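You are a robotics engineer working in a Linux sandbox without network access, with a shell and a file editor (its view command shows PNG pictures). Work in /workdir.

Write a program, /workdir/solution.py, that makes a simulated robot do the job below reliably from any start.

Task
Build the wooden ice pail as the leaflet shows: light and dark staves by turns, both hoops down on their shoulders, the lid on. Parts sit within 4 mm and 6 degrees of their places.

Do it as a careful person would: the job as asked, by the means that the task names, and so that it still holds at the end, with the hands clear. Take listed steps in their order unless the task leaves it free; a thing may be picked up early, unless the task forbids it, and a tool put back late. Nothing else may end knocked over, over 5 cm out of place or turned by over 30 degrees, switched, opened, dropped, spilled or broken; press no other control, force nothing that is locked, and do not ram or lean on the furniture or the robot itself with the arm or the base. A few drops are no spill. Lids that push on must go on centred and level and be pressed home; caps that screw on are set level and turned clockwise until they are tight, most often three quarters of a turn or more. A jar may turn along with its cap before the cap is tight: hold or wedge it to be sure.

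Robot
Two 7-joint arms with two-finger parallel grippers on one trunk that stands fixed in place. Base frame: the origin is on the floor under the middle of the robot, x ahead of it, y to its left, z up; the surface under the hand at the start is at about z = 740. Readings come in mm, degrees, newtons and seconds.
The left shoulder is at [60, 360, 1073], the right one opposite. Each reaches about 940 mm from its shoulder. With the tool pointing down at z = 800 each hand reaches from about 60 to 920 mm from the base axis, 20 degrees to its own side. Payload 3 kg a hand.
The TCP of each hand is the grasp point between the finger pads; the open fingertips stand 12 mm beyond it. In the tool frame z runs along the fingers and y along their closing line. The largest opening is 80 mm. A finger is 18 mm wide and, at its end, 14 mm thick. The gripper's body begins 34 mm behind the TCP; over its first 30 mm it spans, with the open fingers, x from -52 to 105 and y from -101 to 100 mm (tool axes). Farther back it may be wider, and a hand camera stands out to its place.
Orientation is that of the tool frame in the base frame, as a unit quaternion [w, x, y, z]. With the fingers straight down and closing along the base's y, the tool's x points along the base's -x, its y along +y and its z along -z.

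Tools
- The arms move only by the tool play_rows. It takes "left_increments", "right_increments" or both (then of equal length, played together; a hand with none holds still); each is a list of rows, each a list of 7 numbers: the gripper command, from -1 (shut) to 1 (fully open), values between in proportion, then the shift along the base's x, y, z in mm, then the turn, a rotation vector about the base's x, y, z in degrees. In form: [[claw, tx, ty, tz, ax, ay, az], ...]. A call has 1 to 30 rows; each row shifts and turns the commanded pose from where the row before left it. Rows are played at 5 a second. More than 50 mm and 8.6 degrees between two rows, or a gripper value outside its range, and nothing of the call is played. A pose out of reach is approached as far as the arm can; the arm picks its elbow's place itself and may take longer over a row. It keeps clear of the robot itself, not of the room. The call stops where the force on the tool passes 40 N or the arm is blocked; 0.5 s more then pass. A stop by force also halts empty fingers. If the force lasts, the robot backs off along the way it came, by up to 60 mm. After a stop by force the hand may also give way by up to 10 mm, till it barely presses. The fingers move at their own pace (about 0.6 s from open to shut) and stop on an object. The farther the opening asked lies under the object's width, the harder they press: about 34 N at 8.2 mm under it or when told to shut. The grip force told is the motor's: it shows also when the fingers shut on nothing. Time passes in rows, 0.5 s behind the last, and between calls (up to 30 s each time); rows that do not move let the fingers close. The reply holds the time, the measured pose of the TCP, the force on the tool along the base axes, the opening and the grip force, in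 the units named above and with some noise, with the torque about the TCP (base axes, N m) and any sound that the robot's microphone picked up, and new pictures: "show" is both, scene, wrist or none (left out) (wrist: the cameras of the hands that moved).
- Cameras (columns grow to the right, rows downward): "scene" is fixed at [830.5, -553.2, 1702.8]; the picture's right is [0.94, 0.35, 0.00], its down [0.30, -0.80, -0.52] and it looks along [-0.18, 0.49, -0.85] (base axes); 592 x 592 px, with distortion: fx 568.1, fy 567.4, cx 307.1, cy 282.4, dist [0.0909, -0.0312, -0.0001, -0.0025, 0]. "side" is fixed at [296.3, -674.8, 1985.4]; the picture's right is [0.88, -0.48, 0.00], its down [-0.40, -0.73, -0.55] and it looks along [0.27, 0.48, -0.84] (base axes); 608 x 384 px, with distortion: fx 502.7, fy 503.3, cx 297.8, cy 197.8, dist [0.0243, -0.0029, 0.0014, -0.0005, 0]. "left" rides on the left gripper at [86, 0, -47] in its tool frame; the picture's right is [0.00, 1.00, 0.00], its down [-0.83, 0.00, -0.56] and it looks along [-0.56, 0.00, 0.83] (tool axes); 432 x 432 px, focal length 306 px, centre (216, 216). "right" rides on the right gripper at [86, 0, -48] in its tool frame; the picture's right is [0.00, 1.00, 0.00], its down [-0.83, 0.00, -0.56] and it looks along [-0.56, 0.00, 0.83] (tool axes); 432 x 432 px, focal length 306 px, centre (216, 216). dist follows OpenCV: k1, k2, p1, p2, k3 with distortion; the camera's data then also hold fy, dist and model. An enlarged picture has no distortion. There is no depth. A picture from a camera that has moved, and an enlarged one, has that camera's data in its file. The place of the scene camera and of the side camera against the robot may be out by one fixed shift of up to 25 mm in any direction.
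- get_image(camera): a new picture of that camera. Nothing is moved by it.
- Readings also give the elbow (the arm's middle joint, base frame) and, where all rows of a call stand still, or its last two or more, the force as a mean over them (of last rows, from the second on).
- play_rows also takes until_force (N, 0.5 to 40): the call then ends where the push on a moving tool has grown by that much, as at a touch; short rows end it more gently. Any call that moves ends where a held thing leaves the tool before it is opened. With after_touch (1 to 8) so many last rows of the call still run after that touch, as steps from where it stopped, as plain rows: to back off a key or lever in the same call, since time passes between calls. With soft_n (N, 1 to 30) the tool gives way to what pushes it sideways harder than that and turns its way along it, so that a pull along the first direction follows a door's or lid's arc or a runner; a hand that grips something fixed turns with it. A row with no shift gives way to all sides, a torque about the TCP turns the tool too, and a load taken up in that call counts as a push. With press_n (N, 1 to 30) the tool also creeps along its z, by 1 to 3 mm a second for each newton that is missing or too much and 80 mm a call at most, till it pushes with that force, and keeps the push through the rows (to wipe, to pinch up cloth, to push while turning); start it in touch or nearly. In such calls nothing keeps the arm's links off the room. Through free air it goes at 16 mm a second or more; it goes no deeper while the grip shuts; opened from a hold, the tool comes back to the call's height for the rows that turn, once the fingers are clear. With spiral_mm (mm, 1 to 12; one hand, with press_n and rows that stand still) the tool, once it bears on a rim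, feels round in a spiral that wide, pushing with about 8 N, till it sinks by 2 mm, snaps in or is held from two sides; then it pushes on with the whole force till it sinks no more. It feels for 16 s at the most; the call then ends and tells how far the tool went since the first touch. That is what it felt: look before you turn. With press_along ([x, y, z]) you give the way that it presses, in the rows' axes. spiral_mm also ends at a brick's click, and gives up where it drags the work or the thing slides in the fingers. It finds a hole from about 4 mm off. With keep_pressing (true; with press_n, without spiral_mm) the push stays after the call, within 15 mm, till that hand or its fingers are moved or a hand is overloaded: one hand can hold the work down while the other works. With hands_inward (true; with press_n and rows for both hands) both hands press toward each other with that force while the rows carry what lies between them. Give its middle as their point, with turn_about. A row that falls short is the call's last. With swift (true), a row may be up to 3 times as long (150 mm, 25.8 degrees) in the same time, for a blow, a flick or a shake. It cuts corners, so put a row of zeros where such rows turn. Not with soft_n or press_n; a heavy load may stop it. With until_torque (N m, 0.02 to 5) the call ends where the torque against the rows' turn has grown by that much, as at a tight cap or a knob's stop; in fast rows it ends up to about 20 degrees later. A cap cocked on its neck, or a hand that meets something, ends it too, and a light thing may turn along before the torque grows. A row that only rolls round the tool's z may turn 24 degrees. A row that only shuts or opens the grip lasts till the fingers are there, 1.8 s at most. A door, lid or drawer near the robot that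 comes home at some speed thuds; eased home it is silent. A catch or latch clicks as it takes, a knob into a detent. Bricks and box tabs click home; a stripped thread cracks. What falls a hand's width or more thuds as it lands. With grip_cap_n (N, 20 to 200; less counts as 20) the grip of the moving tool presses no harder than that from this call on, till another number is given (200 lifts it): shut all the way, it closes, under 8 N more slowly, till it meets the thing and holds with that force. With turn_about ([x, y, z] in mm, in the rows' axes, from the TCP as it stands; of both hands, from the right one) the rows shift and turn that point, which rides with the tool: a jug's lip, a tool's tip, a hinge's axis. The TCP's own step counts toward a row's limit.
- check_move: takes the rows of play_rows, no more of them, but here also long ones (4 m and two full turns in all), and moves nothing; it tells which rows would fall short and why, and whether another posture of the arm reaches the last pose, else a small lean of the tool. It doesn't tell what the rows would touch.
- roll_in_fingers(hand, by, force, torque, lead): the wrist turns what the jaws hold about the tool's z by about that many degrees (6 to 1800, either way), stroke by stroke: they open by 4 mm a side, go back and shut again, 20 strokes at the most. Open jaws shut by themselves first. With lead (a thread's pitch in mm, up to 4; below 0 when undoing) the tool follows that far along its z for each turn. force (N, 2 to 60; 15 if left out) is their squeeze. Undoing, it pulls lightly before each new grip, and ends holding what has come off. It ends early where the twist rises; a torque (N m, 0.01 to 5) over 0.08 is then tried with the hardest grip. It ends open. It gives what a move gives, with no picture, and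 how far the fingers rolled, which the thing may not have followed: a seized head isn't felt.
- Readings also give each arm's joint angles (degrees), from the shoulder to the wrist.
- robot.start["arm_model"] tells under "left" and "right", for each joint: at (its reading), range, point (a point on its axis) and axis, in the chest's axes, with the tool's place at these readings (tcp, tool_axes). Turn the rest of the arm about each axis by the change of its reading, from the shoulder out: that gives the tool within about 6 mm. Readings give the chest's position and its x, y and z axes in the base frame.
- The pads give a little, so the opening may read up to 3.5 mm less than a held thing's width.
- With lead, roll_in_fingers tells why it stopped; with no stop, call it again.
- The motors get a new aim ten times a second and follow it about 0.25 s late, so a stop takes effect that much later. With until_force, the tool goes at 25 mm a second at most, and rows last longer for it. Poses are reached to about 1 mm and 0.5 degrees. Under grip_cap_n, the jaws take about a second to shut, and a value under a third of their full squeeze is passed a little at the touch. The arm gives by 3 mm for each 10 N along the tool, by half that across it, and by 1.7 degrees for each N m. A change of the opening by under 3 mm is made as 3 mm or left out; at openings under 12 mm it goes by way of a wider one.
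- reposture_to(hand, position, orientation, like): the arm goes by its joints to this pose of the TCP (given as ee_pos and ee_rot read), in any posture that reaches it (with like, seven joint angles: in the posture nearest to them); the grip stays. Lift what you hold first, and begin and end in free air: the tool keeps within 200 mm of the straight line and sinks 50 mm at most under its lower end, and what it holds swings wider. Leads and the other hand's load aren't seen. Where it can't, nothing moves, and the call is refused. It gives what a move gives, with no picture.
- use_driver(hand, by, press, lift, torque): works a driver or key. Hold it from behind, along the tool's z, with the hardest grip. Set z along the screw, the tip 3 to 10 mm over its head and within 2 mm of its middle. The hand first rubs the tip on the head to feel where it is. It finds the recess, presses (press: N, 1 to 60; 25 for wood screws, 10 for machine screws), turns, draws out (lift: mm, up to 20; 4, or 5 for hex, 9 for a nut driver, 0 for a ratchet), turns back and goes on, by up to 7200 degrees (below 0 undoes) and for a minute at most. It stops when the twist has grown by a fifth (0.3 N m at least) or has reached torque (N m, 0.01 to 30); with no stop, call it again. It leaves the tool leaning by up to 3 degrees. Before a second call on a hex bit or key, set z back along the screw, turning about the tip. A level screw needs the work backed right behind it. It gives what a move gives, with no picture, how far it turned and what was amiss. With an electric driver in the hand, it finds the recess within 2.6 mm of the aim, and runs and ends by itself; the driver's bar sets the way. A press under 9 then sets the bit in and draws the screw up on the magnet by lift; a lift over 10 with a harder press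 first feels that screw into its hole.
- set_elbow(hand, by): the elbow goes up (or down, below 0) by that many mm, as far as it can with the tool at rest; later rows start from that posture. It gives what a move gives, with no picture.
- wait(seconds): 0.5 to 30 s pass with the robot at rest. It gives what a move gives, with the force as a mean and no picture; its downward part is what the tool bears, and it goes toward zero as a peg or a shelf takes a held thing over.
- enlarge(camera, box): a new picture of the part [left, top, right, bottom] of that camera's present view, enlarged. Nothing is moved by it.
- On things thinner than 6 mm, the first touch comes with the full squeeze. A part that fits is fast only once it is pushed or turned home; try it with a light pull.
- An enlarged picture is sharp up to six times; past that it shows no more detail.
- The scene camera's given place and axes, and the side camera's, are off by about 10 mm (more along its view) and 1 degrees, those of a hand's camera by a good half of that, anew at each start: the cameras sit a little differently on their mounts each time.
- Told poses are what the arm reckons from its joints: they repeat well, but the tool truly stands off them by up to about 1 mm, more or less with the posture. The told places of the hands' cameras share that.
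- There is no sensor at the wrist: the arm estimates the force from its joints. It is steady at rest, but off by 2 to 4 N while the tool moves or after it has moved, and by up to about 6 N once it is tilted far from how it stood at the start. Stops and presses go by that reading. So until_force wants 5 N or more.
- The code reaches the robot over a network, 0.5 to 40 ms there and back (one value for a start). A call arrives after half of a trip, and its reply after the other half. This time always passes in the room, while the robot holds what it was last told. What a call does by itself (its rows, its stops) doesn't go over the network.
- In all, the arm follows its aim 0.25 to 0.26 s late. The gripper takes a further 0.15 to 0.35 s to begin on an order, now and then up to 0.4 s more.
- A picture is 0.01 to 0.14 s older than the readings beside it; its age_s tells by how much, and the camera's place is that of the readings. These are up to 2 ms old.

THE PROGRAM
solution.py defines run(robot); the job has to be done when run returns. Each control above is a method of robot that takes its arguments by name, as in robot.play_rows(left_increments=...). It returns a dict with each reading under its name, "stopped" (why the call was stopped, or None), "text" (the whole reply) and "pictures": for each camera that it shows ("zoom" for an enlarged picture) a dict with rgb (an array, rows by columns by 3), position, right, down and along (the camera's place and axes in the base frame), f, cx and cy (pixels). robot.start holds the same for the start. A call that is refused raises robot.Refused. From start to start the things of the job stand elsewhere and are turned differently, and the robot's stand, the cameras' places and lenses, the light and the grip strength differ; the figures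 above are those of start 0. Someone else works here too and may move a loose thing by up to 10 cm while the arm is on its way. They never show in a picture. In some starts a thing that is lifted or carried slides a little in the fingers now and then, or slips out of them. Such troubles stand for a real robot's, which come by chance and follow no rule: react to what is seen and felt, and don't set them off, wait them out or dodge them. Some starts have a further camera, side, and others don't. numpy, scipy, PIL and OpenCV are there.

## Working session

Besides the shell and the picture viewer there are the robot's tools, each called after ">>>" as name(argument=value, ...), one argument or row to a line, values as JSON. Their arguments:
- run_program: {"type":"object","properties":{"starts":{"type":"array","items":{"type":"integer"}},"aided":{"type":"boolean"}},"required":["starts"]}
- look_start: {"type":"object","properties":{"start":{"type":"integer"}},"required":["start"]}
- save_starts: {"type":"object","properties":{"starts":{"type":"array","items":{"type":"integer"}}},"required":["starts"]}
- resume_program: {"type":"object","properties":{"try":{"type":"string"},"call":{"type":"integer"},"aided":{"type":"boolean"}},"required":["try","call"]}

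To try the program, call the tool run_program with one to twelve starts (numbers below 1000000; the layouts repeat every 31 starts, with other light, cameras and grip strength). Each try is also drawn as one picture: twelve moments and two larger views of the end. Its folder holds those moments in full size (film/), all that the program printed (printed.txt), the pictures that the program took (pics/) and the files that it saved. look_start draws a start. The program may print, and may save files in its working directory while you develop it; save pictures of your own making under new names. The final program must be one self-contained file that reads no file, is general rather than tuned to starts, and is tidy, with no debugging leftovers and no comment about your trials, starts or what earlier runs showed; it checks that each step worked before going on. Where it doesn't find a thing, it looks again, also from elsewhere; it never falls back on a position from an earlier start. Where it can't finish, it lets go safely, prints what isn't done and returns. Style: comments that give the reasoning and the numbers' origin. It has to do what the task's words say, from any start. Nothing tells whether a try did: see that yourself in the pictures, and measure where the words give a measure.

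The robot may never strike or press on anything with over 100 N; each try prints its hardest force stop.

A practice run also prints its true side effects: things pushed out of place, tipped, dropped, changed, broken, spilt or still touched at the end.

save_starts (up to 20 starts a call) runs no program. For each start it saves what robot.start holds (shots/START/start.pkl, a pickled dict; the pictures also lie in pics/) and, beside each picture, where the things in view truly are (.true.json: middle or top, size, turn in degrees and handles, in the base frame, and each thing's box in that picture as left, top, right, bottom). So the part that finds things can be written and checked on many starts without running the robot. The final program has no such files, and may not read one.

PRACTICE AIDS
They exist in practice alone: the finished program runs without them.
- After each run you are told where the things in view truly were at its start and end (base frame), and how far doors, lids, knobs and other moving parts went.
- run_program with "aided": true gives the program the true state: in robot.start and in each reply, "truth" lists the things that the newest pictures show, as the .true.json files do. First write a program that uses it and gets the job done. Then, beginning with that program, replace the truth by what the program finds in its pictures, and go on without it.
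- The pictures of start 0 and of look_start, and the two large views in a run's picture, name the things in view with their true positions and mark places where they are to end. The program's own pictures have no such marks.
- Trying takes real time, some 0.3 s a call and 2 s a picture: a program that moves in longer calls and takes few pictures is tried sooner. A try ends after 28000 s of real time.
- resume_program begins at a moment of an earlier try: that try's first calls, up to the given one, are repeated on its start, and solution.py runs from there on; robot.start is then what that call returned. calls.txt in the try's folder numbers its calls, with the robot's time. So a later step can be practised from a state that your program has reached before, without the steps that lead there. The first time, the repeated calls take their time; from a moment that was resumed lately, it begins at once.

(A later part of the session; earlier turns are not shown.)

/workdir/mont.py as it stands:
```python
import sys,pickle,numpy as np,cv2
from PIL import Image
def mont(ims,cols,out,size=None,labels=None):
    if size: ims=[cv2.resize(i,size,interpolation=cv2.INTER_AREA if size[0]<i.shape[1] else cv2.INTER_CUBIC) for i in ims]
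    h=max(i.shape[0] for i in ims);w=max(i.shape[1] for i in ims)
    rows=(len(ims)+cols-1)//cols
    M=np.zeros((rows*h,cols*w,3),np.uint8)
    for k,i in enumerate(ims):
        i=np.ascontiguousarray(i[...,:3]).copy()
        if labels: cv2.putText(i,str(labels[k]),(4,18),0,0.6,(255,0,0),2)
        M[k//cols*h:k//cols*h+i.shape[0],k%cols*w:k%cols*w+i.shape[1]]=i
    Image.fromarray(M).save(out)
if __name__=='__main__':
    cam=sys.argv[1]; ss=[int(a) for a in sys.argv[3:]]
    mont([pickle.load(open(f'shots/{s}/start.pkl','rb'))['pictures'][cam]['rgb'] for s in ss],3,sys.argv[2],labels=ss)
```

View /workdir/v/a.png

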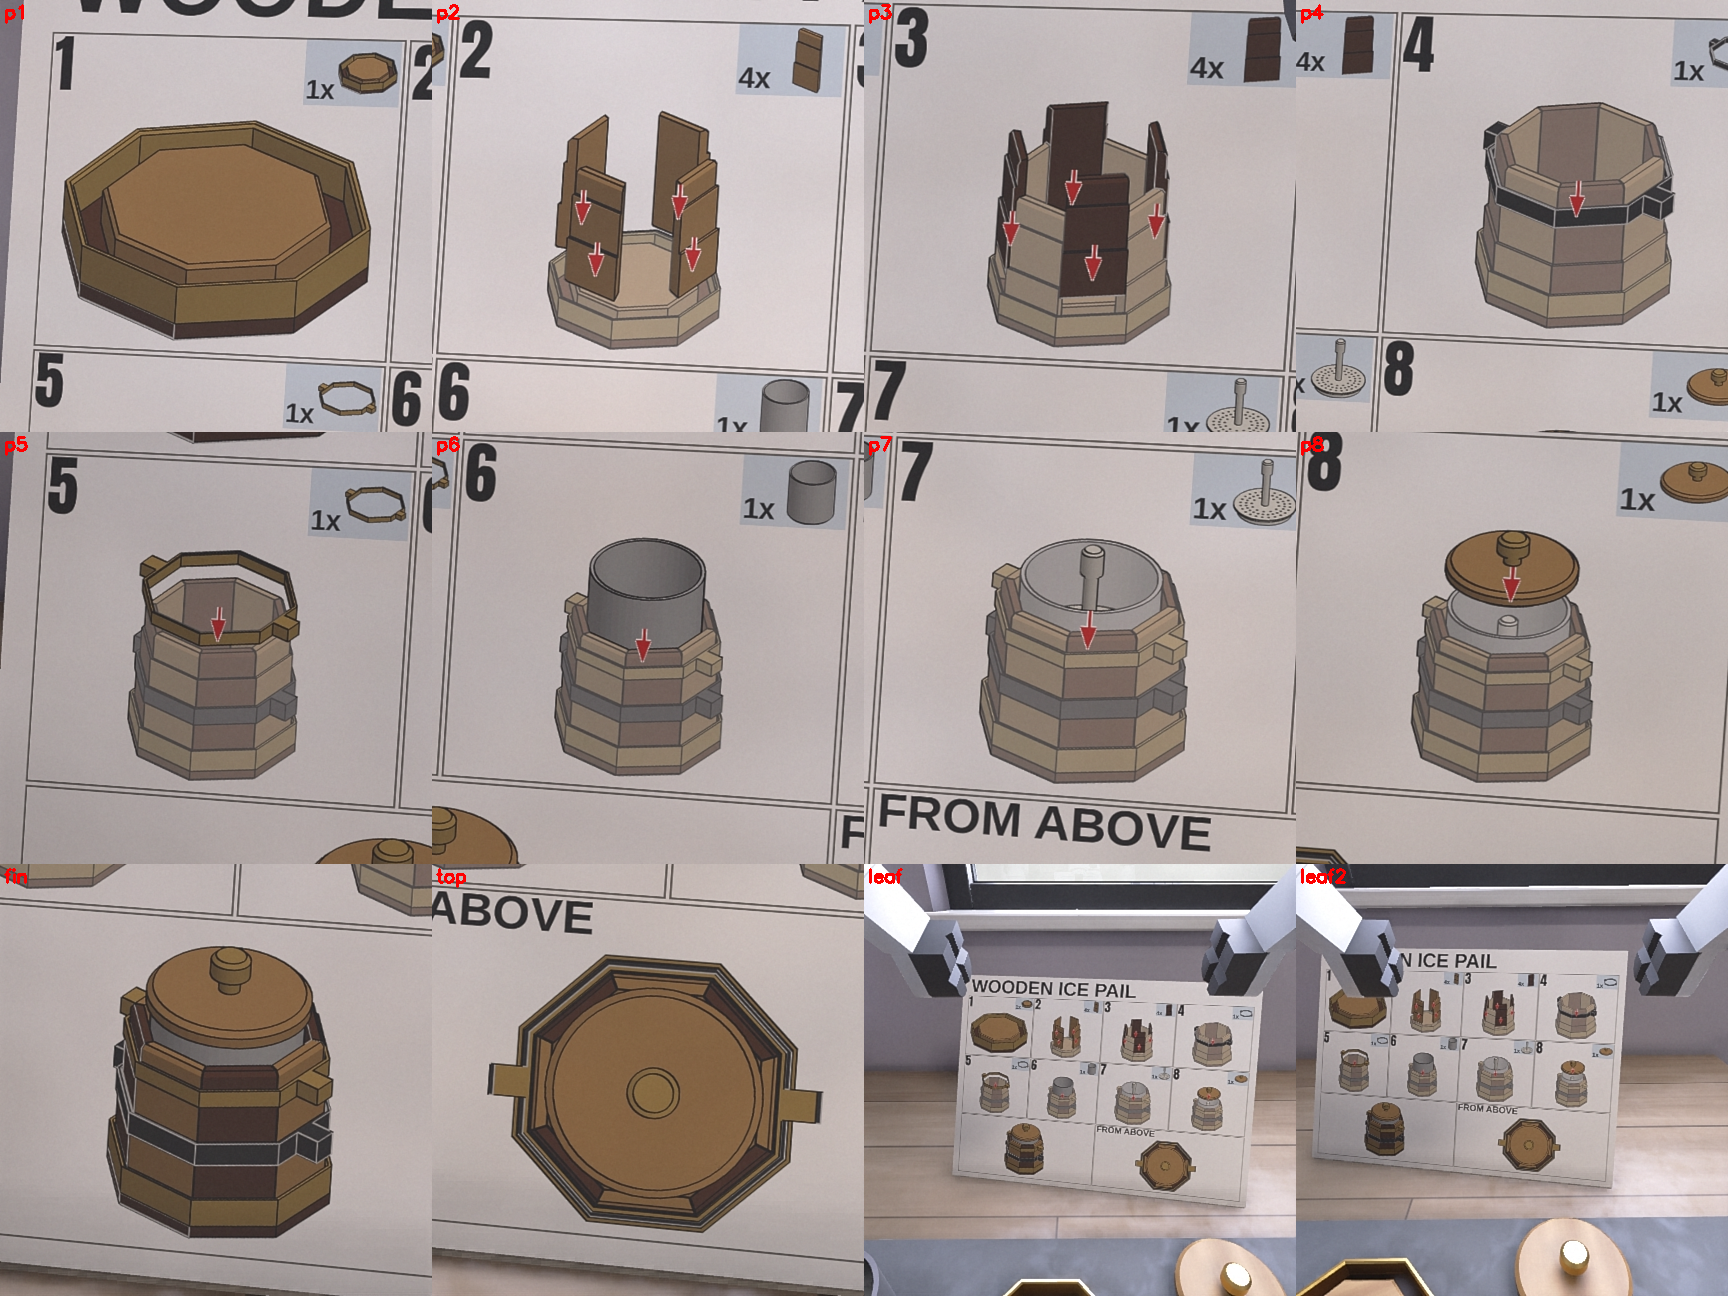

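View /workdir/v/b.png

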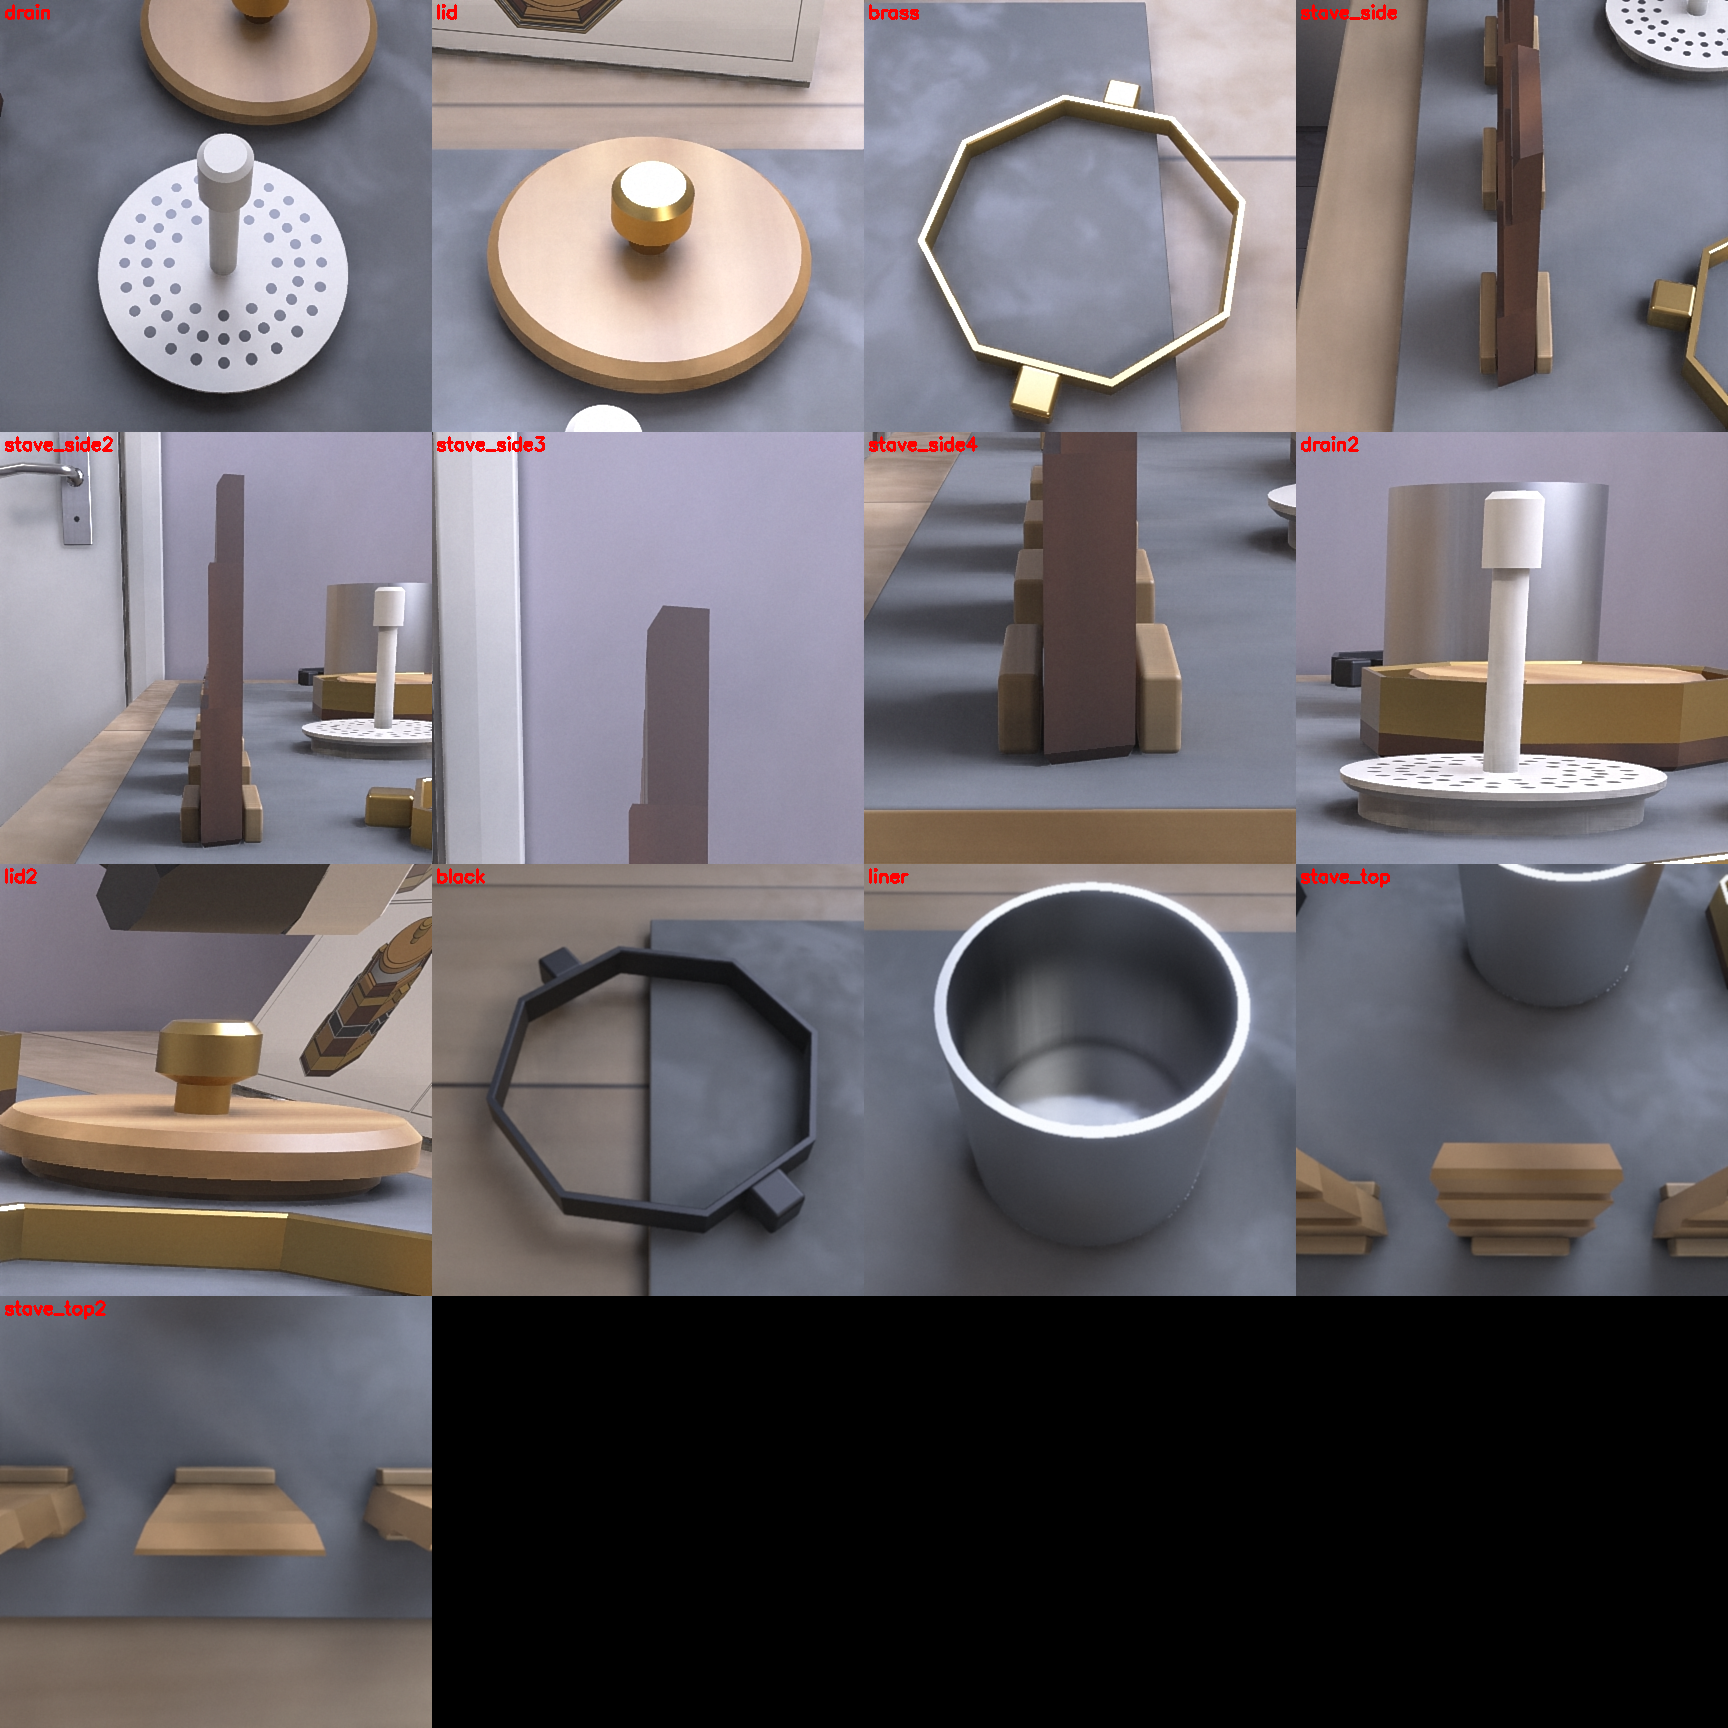

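View /workdir/runs/004_start0/film.png

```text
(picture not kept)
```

```bash
cd /workdir; python3 mont.py left v/m1.png 1 2 7 10 11 12 14 23 28; python3 mont.py side v/m2.png 1 2 7 10 11 12 14 23 28 17 20 27; grep -h -o '"name": "[a-z ]*"' shots/*/pics/*.true.json | sort | uniq -c; grep -h -o '{"name": "ice pail leaflet[^}]*}' shots/*/pics/*.true.json | sort | uniq | cut -c1-160 | head -50
```

```text
    124 "name": "black hoop"
    124 "name": "brass hoop"
    496 "name": "dark stave"
     76 "name": "door lever"
      4 "name": "door"
    124 "name": "drain plate"
    108 "name": "grey work board"
    496 "name": "light stave"
    124 "name": "pail foot"
    124 "name": "pail lid"
    124 "name": "steel liner"
```

```bash
cd /workdir; python3 - <<'E'
import pickle,numpy as np
from scipy.spatial.transform import Rotation as Ro
np.set_printoptions(precision=4,suppress=True,linewidth=200)
for s in range(0,31,3):
    d=pickle.load(open(f'shots/{s}/start.pkl','rb'))
    for h in ('left','right'):
        q=d[h+'_ee_rot'];R=Ro.from_quat([q[1],q[2],q[3],q[0]]).as_matrix();p=d['pictures'][h]
        print(s,h,R.T@(p['position']-d[h+'_ee_pos']),R.T@p['along'],R.T@p['right'],p['f'],p['cx'],p['cy'],p['rgb'].shape,p.get('dist'),q)
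E
python3 mont.py right v/m1.png 1 2 7 10 11 12 14 23 28 17 20 27
```

```text
0 left [ 85.6998  -0.1714 -47.3   ] [-0.5618  0.0005  0.8273] [0.0012 1.     0.0002] 305.8 216.0 216.0 (432, 432, 3) None [0.0, 0.001, 1.0, 0.0]
0 right [ 85.1996  -0.2704 -47.9   ] [-0.5616  0.0003  0.8274] [-0.0001  1.     -0.0004] 305.8 216.0 216.0 (432, 432, 3) None [0.0, 0.001, 1.0, 0.0]
3 left [ 85.1   0.3 -47.7] [-0.5624 -0.0002  0.8269] [-0.0007  1.     -0.0001] 305.8 216.0 216.0 (432, 432, 3) None [0.0, 0.0, 1.0, 0.0]
3 right [ 86.1055   0.3277 -47.7723] [-0.5626  0.0009  0.8267] [ 0.0008  1.     -0.0005] 305.8 216.0 216.0 (432, 432, 3) None [0.001, 0.001, 1.0, 0.0]
6 left [ 85.8009   0.4242 -47.8991] [-0.5613 -0.      0.8277] [0.0007 1.     0.0005] 305.8 216.0 216.0 (432, 432, 3) None [0.0, 0.001, 1.0, 0.001]
6 right [ 86.2   0.2 -47.5] [-0.5614  0.      0.8276] [-0.0004  1.     -0.0002] 305.8 216.0 216.0 (432, 432, 3) None [0.0, 0.0, 1.0, 0.0]
9 left [ 85.7989  -0.4432 -47.6   ] [-0.561   0.0006  0.8279] [0.0019 1.     0.0006] 305.8 216.0 216.0 (432, 432, 3) None [0.0, 0.002, 1.0, 0.0]
9 right [ 85.795    0.1    -47.4285] [-0.562  -0.0004  0.8272] [0.0008 1.     0.001 ] 305.8 216.0 216.0 (432, 432, 3) None [-0.001, 0.0, 1.0, 0.0]
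12 left [ 86.1897   0.3103 -47.2572] [-0.5629  0.0011  0.8266] [-0.0007  1.     -0.0017] 305.8 216.0 216.0 (432, 432, 3) None [-0.002, 0.0, 1.0, -0.002]
12 right [ 86.2  -0.5 -47.6] [-0.5623 -0.0002  0.827 ] [-0.0005  1.     -0.0002] 305.8 216.0 216.0 (432, 432, 3) None [0.0, 0.0, 1.0, 0.0]
15 left [ 86.1   0.4 -47.7] [-0.5627 -0.0007  0.8266] [-0.0009  1.      0.0003] 305.8 216.0 216.0 (432, 432, 3) None [0.0, 0.0, 1.0, 0.0]
15 right [ 86.2  -0.1 -47.8] [-0.5626 -0.001   0.8268] [-0.0011  1.      0.0005] 305.8 216.0 216.0 (432, 432, 3) None [0.0, 0.0, 1.0, 0.0]
18 left [ 85.8014   0.6284 -48.    ] [-0.563  -0.0018  0.8264] [-0.0015  1.      0.001 ] 305.8 216.0 216.0 (432, 432, 3) None [0.0, 0.001, 1.0, 0.0]
18 right [ 85.8     -0.0716 -47.7   ] [-0.5628 -0.0009  0.8265] [-0.0006  1.      0.0006] 305.8 216.0 216.0 (432, 432, 3) None [0.0, 0.001, 1.0, 0.0]
21 left [ 85.7     -0.0714 -47.8   ] [-0.5621 -0.001   0.8271] [-0.0017  1.      0.    ] 305.8 216.0 216.0 (432, 432, 3) None [0.0, 0.001, 1.0, 0.0]
21 right [ 86.0071   0.3558 -47.5721] [-0.5626 -0.0006  0.8268] [-0.002   1.     -0.0006] 305.8 216.0 216.0 (432, 432, 3) None [0.001, 0.002, 1.0, 0.0]
24 left [ 85.9   0.3 -47.6] [-0.5624 -0.0003  0.8269] [-0.0009  1.     -0.0003] 305.8 216.0 216.0 (432, 432, 3) None [0.0, 0.0, 1.0, 0.0]
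24 right [ 86.1  -0.2 -47.7] [-0.5625  0.0004  0.8269] [-0.0004  1.     -0.0007] 305.8 216.0 216.0 (432, 432, 3) None [0.0, 0.0, 1.0, 0.0]
27 left [ 85.9  -0.2 -47.8] [-0.5626 -0.0005  0.8267] [-0.0009  1.      0.    ] 305.8 216.0 216.0 (432, 432, 3) None [0.0, 0.0, 1.0, 0.0]
27 right [ 85.6  -0.6 -47.6] [-0.5622  0.0002  0.827 ] [ 0.0001  1.     -0.0002] 305.8 216.0 216.0 (432, 432, 3) None [0.0, 0.0, 1.0, 0.0]
30 left [ 85.2   0.1 -47.9] [-0.5619 -0.0013  0.8272] [-0.0009  1.      0.001 ] 305.8 216.0 216.0 (432, 432, 3) None [0.0, 0.0, 1.0, 0.0]
30 right [ 85.8   0.6 -47.6] [-0.5615 -0.0014  0.8275] [-0.0011  1.      0.0009] 305.8 216.0 216.0 (432, 432, 3) None [0.0, 0.0, 1.0, 0.0]
```

View /workdir/v/m1.png

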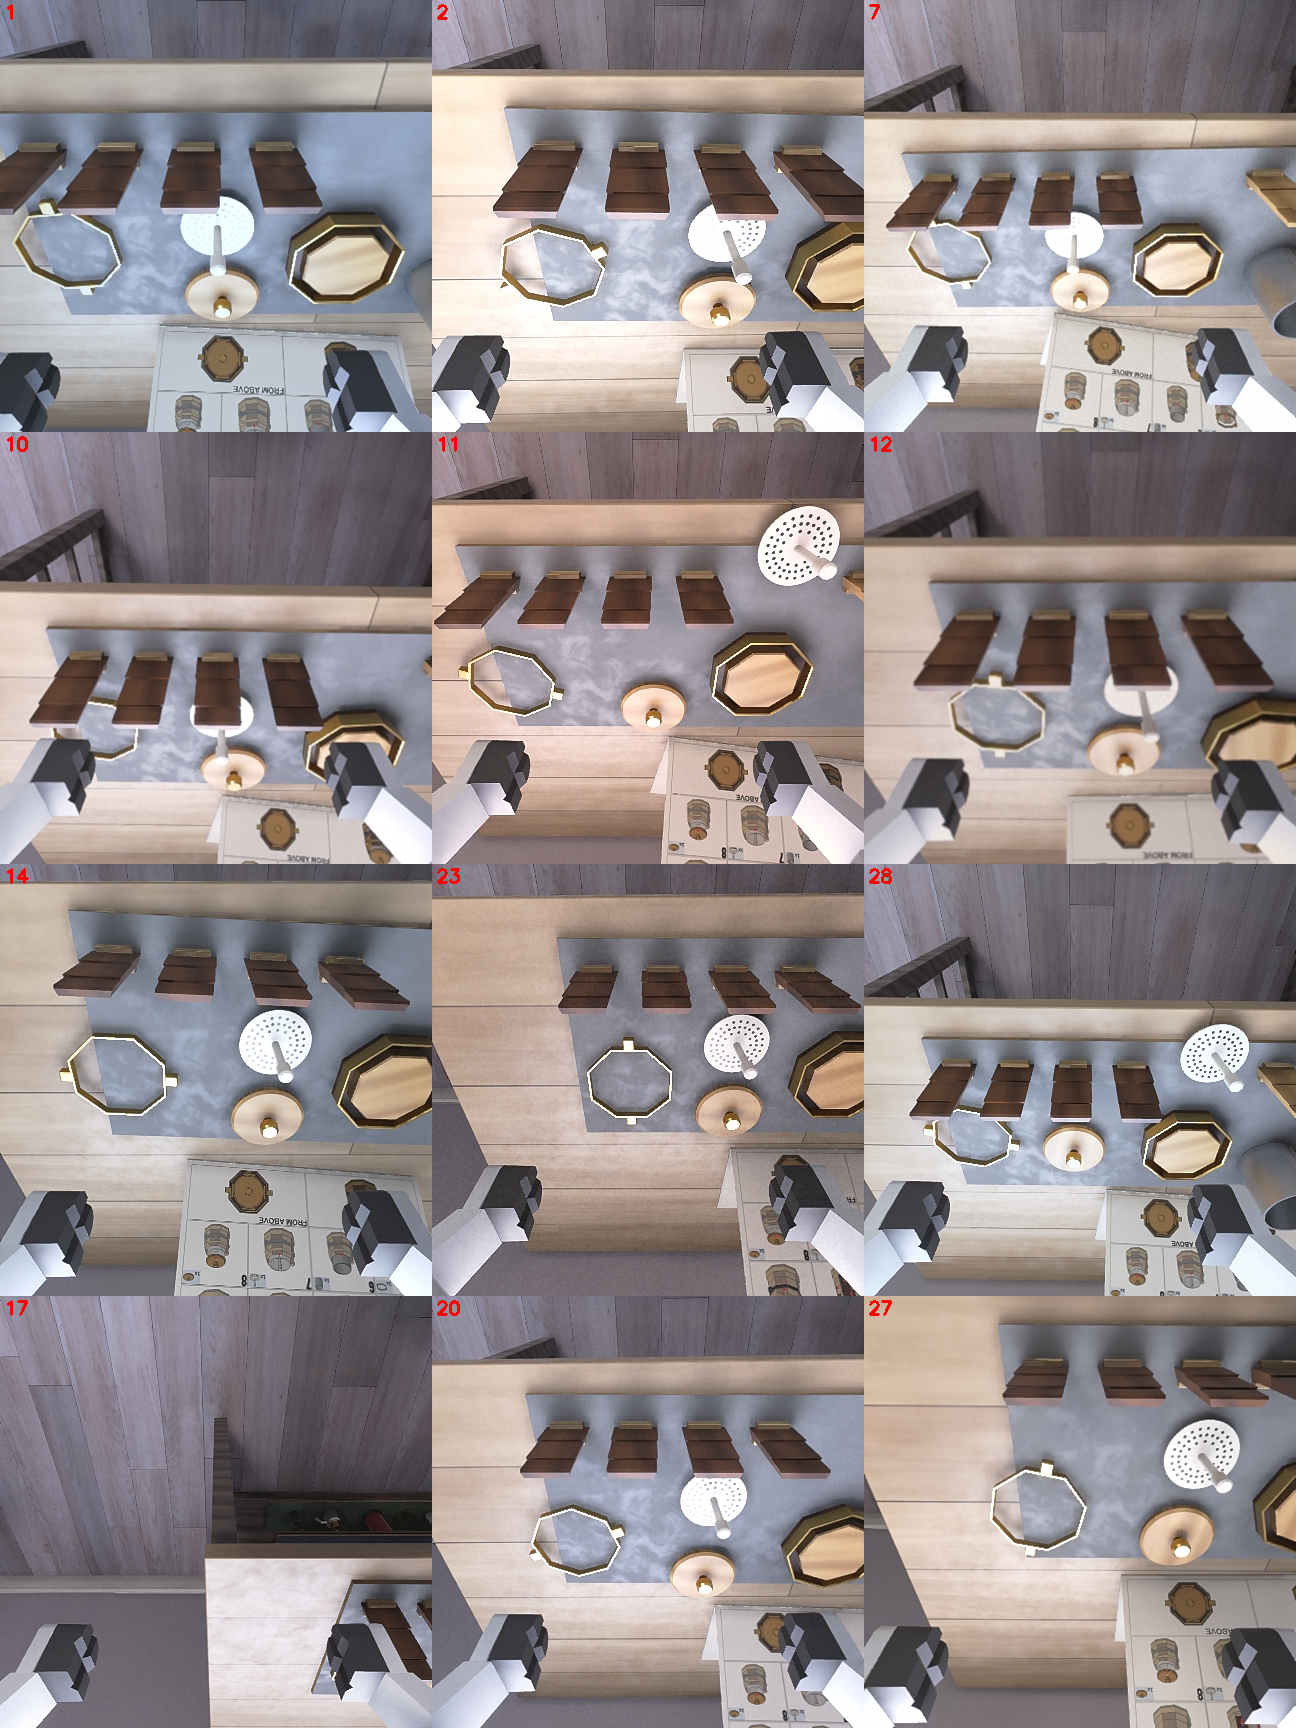

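```bash
mkdir -p /workdir/dev && cd /workdir/dev && cat > exlib.py <<'E'
import numpy as np, pickle, time
from scipy.spatial.transform import Rotation as Ro
from PIL import Image
def q2R(q): return Ro.from_quat([q[1],q[2],q[3],q[0]]).as_matrix()
DOWN=np.diag([-1.,1,-1])
def Rz(a): return Ro.from_euler('z',a,degrees=True).as_matrix()
def Ry(a): return Ro.from_euler('y',a,degrees=True).as_matrix()
def Rx(a): return Ro.from_euler('x',a,degrees=True).as_matrix()
CAMP=np.array([85.9,0,-47.7]); CAMA=np.array([-.5623,0,.8269])
def proj(p,X):
    d=np.array(X,float)-p['position']; z=d@p['along']
    return p['cx']+p['f']*(d@p['right'])/z, p['cy']+p['f']*(d@p['down'])/z
class B:
    def __init__(s,r):
        s.r=r; s.s=r.start; s.log=[]
        s.p={h:np.array(s.s[h+'_ee_pos']) for h in ('left','right')}
        s.R={h:q2R(s.s[h+'_ee_rot']) for h in ('left','right')}
        s.claw={h:1. for h in s.p}
    def move(s,h,p,R=None,claw=None,step=45,rest=0,**kw):
        if claw is not None: s.claw[h]=claw
        if R is None: R=s.R[h]
        p=np.array(p,float)
        d=p-s.p[h]; rv=Ro.from_matrix(R@s.R[h].T).as_rotvec(degrees=True)
        n=int(max(1,np.ceil(np.linalg.norm(d)/step),np.ceil(np.linalg.norm(rv)/8)))
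        rows=[[s.claw[h],*(d/n),*(rv/n)]]*n+[[s.claw[h],0,0,0,0,0,0]]*rest
        s.p[h]=p; s.R[h]=R
        for i in range(0,len(rows),30):
            s.s=s.r.play_rows(**{h+'_increments':[list(map(float,x)) for x in rows[i:i+30]]},**kw)
            if s.s['stopped']:
                s.p[h]=np.array(s.s[h+'_ee_pos']); s.R[h]=q2R(s.s[h+'_ee_rot']); break
        ang=np.degrees(Ro.from_matrix(R@q2R(s.s[h+'_ee_rot']).T).magnitude())
        print(h,np.round(p,1),s.s[h+'_ee_pos'],'ang %.1f'%ang,s.s['stopped'],s.s['time'],'F',s.s[h+'_contact_force'],'w',s.s[h+'_grip_width'],s.s[h+'_finger_force'],'q',s.s[h+'_joint angles'])
        extra=[l for l in s.s['text'].split('\n') if not l.startswith(('time','left','right','chest'))]
        if extra: print('   >>',extra)
    def pic(s,cam,name,X=None,half=None,box=None):
        if X is not None:
            p=s.last[cam] if cam in ('scene','side') else s.nominal(cam)
            u,v=proj(p,X); z=(np.array(X)-p['position'])@p['along']; h=min(216,max(36,half*p['f']/z))
            u=np.clip(u,h,432-h);v=np.clip(v,h,432-h)
            box=[int(u-h),int(v-h),int(u-h)+int(2*h),int(v-h)+int(2*h)]
        o=s.r.enlarge(camera=cam,box=box) if box else s.r.get_image(camera=cam)
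        p=dict(o['pictures']['zoom' if box else cam]); p['name']=name; p['hand']=cam; p['box']=box
        p['reading']={k:v for k,v in s.s.items() if k not in('pictures','arm_model')}
        p['keys']=list(o.keys()); p['truth']=o.get('truth')
        Image.fromarray(p['rgb']).save(name+'.png'); s.log.append(p)
        return o
    def nominal(s,h):
        R=s.R[h]; a=R@CAMA; r=R[:,1]
        return dict(position=s.p[h]+R@CAMP,along=a,right=r,down=np.cross(a,r),f=305.8,cx=216,cy=216)
    def aim(s,h,X,dist,yaw,tilt=0,off=0):
        R=Rz(yaw)@Ry(-tilt)@DOWN
        a=R@Ry(off)@CAMA
        s.move(h,np.array(X)-dist*a-R@CAMP,R,rest=4)
    def save(s): pickle.dump(s.log,open('log.pkl','wb'))
E
cat > ex1.py <<'E'
def run(robot):
    b=B(robot); t0=time.time()
    F=[770,-28,779]
    b.move('left',[400,400,1100])
    b.aim('right',F,230,0); o=b.pic('right','foot_a0',F,95); print(b.log[-1]['keys'])
    b.pic('right','fing_l',box=[0,280,152,432]); b.pic('right','fing_r',box=[280,280,432,432])
    for k,yaw in enumerate([-40,40,80,120]):
        b.aim('right',F,230,yaw); b.pic('right','foot_a%d'%(k+1),F,95)
    b.aim('right',F,200,80,tilt=-10); b.pic('right','foot_b0',F,95)
    b.aim('right',F,330,0); b.pic('right','foot_b1',F,95)
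    b.aim('right',F,220,0,tilt=25); b.pic('right','foot_b2',F,95)
    b.pic('right','foot_b3',[705,-28,770],30); b.pic('right','foot_b4',[835,-28,770],30)
    b.move('right',[600,-28,1000],DOWN)
    b.move('right',[745,-28,960],DOWN,rest=4); b.pic('right','foot_c0',[712,-28,770],30); b.pic('right','foot_c1',[770,-85,770],35)
    b.move('right',[790,-100,960],Ry(-10)@DOWN,rest=4); b.pic('right','foot_c2',[712,-28,770],30)
    D=[718,-193,790]; L=[836,-210,770]; H=[754,-393,755]
    for k,yaw in enumerate([0,60,110]):
        b.aim('right',D,260,yaw); b.pic('right','drain_%d'%k,D,65)
        b.aim('right',L,240,yaw); b.pic('right','lid_%d'%k,L,70)
    for k,yaw in enumerate([110,50,0,-50]):
        b.aim('right',H,240,yaw); b.pic('right','brass_%d'%k,H,100)
    S=[624,-382,805]
    for k,(yaw,tilt) in enumerate([(-60,0),(0,15),(45,15),(90,0),(135,10),(90,35),(60,40)]):
        b.aim('right',S,250 if tilt<30 else 300,yaw,tilt); b.pic('right','stave_%d'%k,S,70)
    b.aim('right',S,250,90,0)
    b.move('right',[624,-382,920],Rz(90)@DOWN,rest=4); b.pic('right','stave_7',[624,-382,830],60)
    b.move('right',[560,-300,1050],DOWN)
    K=[794,369,757]; N=[779,141,810]
    for k,yaw in enumerate([0,50,-50,-100]):
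        b.aim('left',K,260,yaw); b.pic('left','black_%d'%k,K,100)
    for k,yaw in enumerate([-100,-50,0,40]):
        b.aim('left',N,270,yaw); b.pic('left','liner_%d'%k,N,85)
    for k,yaw in enumerate([0,-40,-80]):
        b.aim('left',F,280,yaw); b.pic('left','footL_%d'%k,F,95)
    b.move('left',[600,300,1050],DOWN)
    b.save(); print(time.time()-t0)
E
cat exlib.py ex1.py > ../solution.py
```

```text
(no output)
```

>>> run_program(
  starts=[0],
)

```text
start 0: the program ran to its end; ended at 115 s after 88 calls; force stops 0; side effects: none; picture: runs/005_start0/film.png
truly, at the start (base frame, mm): pail foot middle [770.0, -28.0, 764.0], turned -90.0 degrees; light stave middle [625.0, 77.0, 804.0], turned -90.0 degrees; dark stave middle [624.0, -133.0, 804.0], turned -90.0 degrees; light stave middle [625.0, 160.0, 804.0], turned -90.0 degrees; dark stave middle [624.0, -216.0, 804.0], turned -90.0 degrees; light stave middle [625.0, 243.0, 804.0], turned -90.0 degrees; dark stave middle [624.0, -299.0, 804.0], turned -90.0 degrees; light stave middle [625.0, 326.0, 804.0], turned -90.0 degrees; dark stave middle [624.0, -382.0, 804.0], turned -90.0 degrees; black hoop middle [794.0, 369.0, 757.0], turned 37.0 degrees; brass hoop middle [754.0, -393.0, 755.0], turned 165.0 degrees; steel liner middle [779.0, 141.0, 801.0], turned 82.0 degrees; drain plate middle [718.0, -193.0, 793.0], turned -90.0 degrees; pail lid middle [836.0, -210.0, 770.0], turned -177.0 degrees; door lever middle [389.0, 622.0, 1021.0], turned to -0.0 degrees (shut 0.0, open 40.0); grey work board middle [740.0, -28.0, 750.0], turned -90.0 degrees
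truly, at the end (base frame, mm): pail foot middle [770.0, -28.0, 764.0], turned -90.0 degrees; light stave middle [625.0, 77.0, 804.0], turned -90.0 degrees; dark stave middle [624.0, -133.0, 804.0], turned -90.0 degrees; light stave middle [625.0, 160.0, 804.0], turned -90.0 degrees; dark stave middle [624.0, -216.0, 804.0], turned -90.0 degrees; light stave middle [625.0, 243.0, 804.0], turned -90.0 degrees; dark stave middle [624.0, -299.0, 804.0], turned -90.0 degrees; light stave middle [625.0, 326.0, 804.0], turned -90.0 degrees; dark stave middle [624.0, -382.0, 804.0], turned -90.0 degrees; black hoop middle [794.0, 369.0, 757.0], turned 37.0 degrees; brass hoop middle [754.0, -393.0, 755.0], turned 165.0 degrees; steel liner middle [779.0, 141.0, 801.0], turned 82.0 degrees; drain plate middle [718.0, -193.0, 793.0], turned -90.0 degrees; pail lid middle [836.0, -210.0, 770.0], turned -177.0 degrees; door lever middle [389.0, 622.0, 1021.0], turned to -0.0 degrees (shut 0.0, open 40.0); grey work board middle [740.0, -28.0, 750.0], turned -90.0 degrees
truly, parts that move: door lever turns from 0 (shut) to 40 (open) degrees: -0 at the start, -0 to -0 on the way, -0 at the end; door turns from 0 (shut) to 100 (open) degrees: 0 at the start, 0 to 0 on the way, 0 at the end
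.0, 0.6] w 80.0 0.0 q [-1.5, 25.1, -8.3, 100.6, 10.7, 63.0, -149.8]
right [ 624.  -564.7  921.6] [624.2, -563.8, 921.0] ang 0.2 None 71.3 F [1.0, 2.2, 0.6] w 80.0 0.1 q [-17.2, 29.3, -13.0, 101.1, 37.8, 74.0, -138.2]
right [ 527.9 -548.5  905.3] [528.2, -547.3, 905.3] ang 0.3 None 73.5 F [1.3, 0.8, 0.0] w 80.0 0.1 q [-18.0, 11.9, -14.3, 132.6, 56.5, 54.4, -134.4]
right [ 624.  -436.7  964. ] [623.6, -435.8, 964.4] ang 0.4 None 76.3 F [0.0, -1.0, 0.4] w 80.0 0.0 q [2.5, 11.0, -10.4, 121.4, 2.2, 47.6, -99.2]
right [ 624. -382.  920.] [624.4, -381.0, 919.8] ang 0.4 None 78.1 F [-0.4, -0.1, 0.5] w 80.0 0.1 q [5.6, 14.7, -7.8, 123.7, 2.4, 41.6, -93.8]
right [ 560. -300. 1050.] [560.2, -299.6, 1050.0] ang 0.3 None 81.1 F [-0.4, -1.0, -0.6] w 80.0 0.1 q [13.4, -6.2, -6.3, 129.0, -1.1, 57.1, 7.7]
left [733.7 369.  924.3] [733.6, 369.7, 924.0] ang 0.1 None 84.2 F [-1.6, 0.9, 0.6] w 80.0 0.2 q [1.7, 30.8, -3.0, 97.3, 2.0, 52.0, -2.1]
left [755.2 322.8 924.3] [755.1, 323.3, 924.4] ang 0.1 None 87.0 F [-0.8, 1.2, 1.6] w 80.0 0.0 q [11.6, 35.1, -10.5, 90.7, 7.5, 54.9, 48.8]
left [755.2 415.2 924.3] [755.0, 415.4, 924.4] ang 0.2 None 91.0 F [-0.3, 0.5, 0.6] w 80.0 0.1 q [-9.1, 34.9, 5.5, 90.4, -3.8, 54.9, -52.2]
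left [804.5 428.4 924.3] [804.5, 429.2, 924.0] ang 0.4 None 93.9 F [-1.9, -0.3, 1.2] w 80.0 0.0 q [-14.7, 45.9, 13.5, 72.6, -10.6, 62.8, -100.1]
left [790.4 205.9 985.6] [790.4, 206.2, 985.7] ang 0.4 None 96.5 F [-0.7, 0.9, 0.7] w 80.0 0.1 q [0.7, 42.6, 16.7, 69.7, -11.7, 69.4, -82.5]
left [736.6 191.5 985.6] [736.6, 191.3, 985.1] ang 0.1 None 99.3 F [-1.3, 1.5, 0.0] w 80.0 0.1 q [6.1, 31.0, 9.7, 87.7, -5.7, 61.7, -32.7]
left [713.1 141.  985.6] [713.4, 141.8, 984.9] ang 0.2 None 102.2 F [-0.3, 1.5, 1.7] w 80.0 0.0 q [15.9, 29.1, 3.1, 90.5, -1.7, 60.3, 19.5]
left [728.5  98.6 985.6] [728.4, 99.0, 985.5] ang 0.1 None 104.6 F [-0.8, 0.9, 0.9] w 80.0 0.0 q [23.3, 34.8, -2.6, 81.1, 1.6, 64.2, 60.6]
left [698.5 -28.  962.8] [698.6, -27.4, 962.8] ang 0.1 None 107.0 F [-0.9, 0.5, 0.7] w 80.0 0.0 q [27.3, 42.6, 5.7, 71.5, -4.1, 66.0, 33.2]
left [715.2  18.  962.8] [715.1, 18.1, 962.8] ang 0.2 None 109.4 F [-1.7, 0.1, 0.8] w 80.0 0.0 q [19.3, 41.1, 11.7, 74.7, -8.4, 64.9, -8.1]
left [757.6  42.5 962.8] [757.2, 42.9, 962.9] ang 0.3 None 111.9 F [-0.6, 1.3, 0.6] w 80.0 0.0 q [14.1, 49.0, 17.1, 62.1, -13.4, 70.8, -49.7]
left [ 600.  300. 1050.] [600.1, 300.1, 1049.8] ang 0.4 None 114.7 F [-1.0, 0.5, 0.6] w 80.0 0.2 q [1.3, 0.5, 4.9, 121.1, 0.3, 58.5, 6.3]
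73.13677477836609
```

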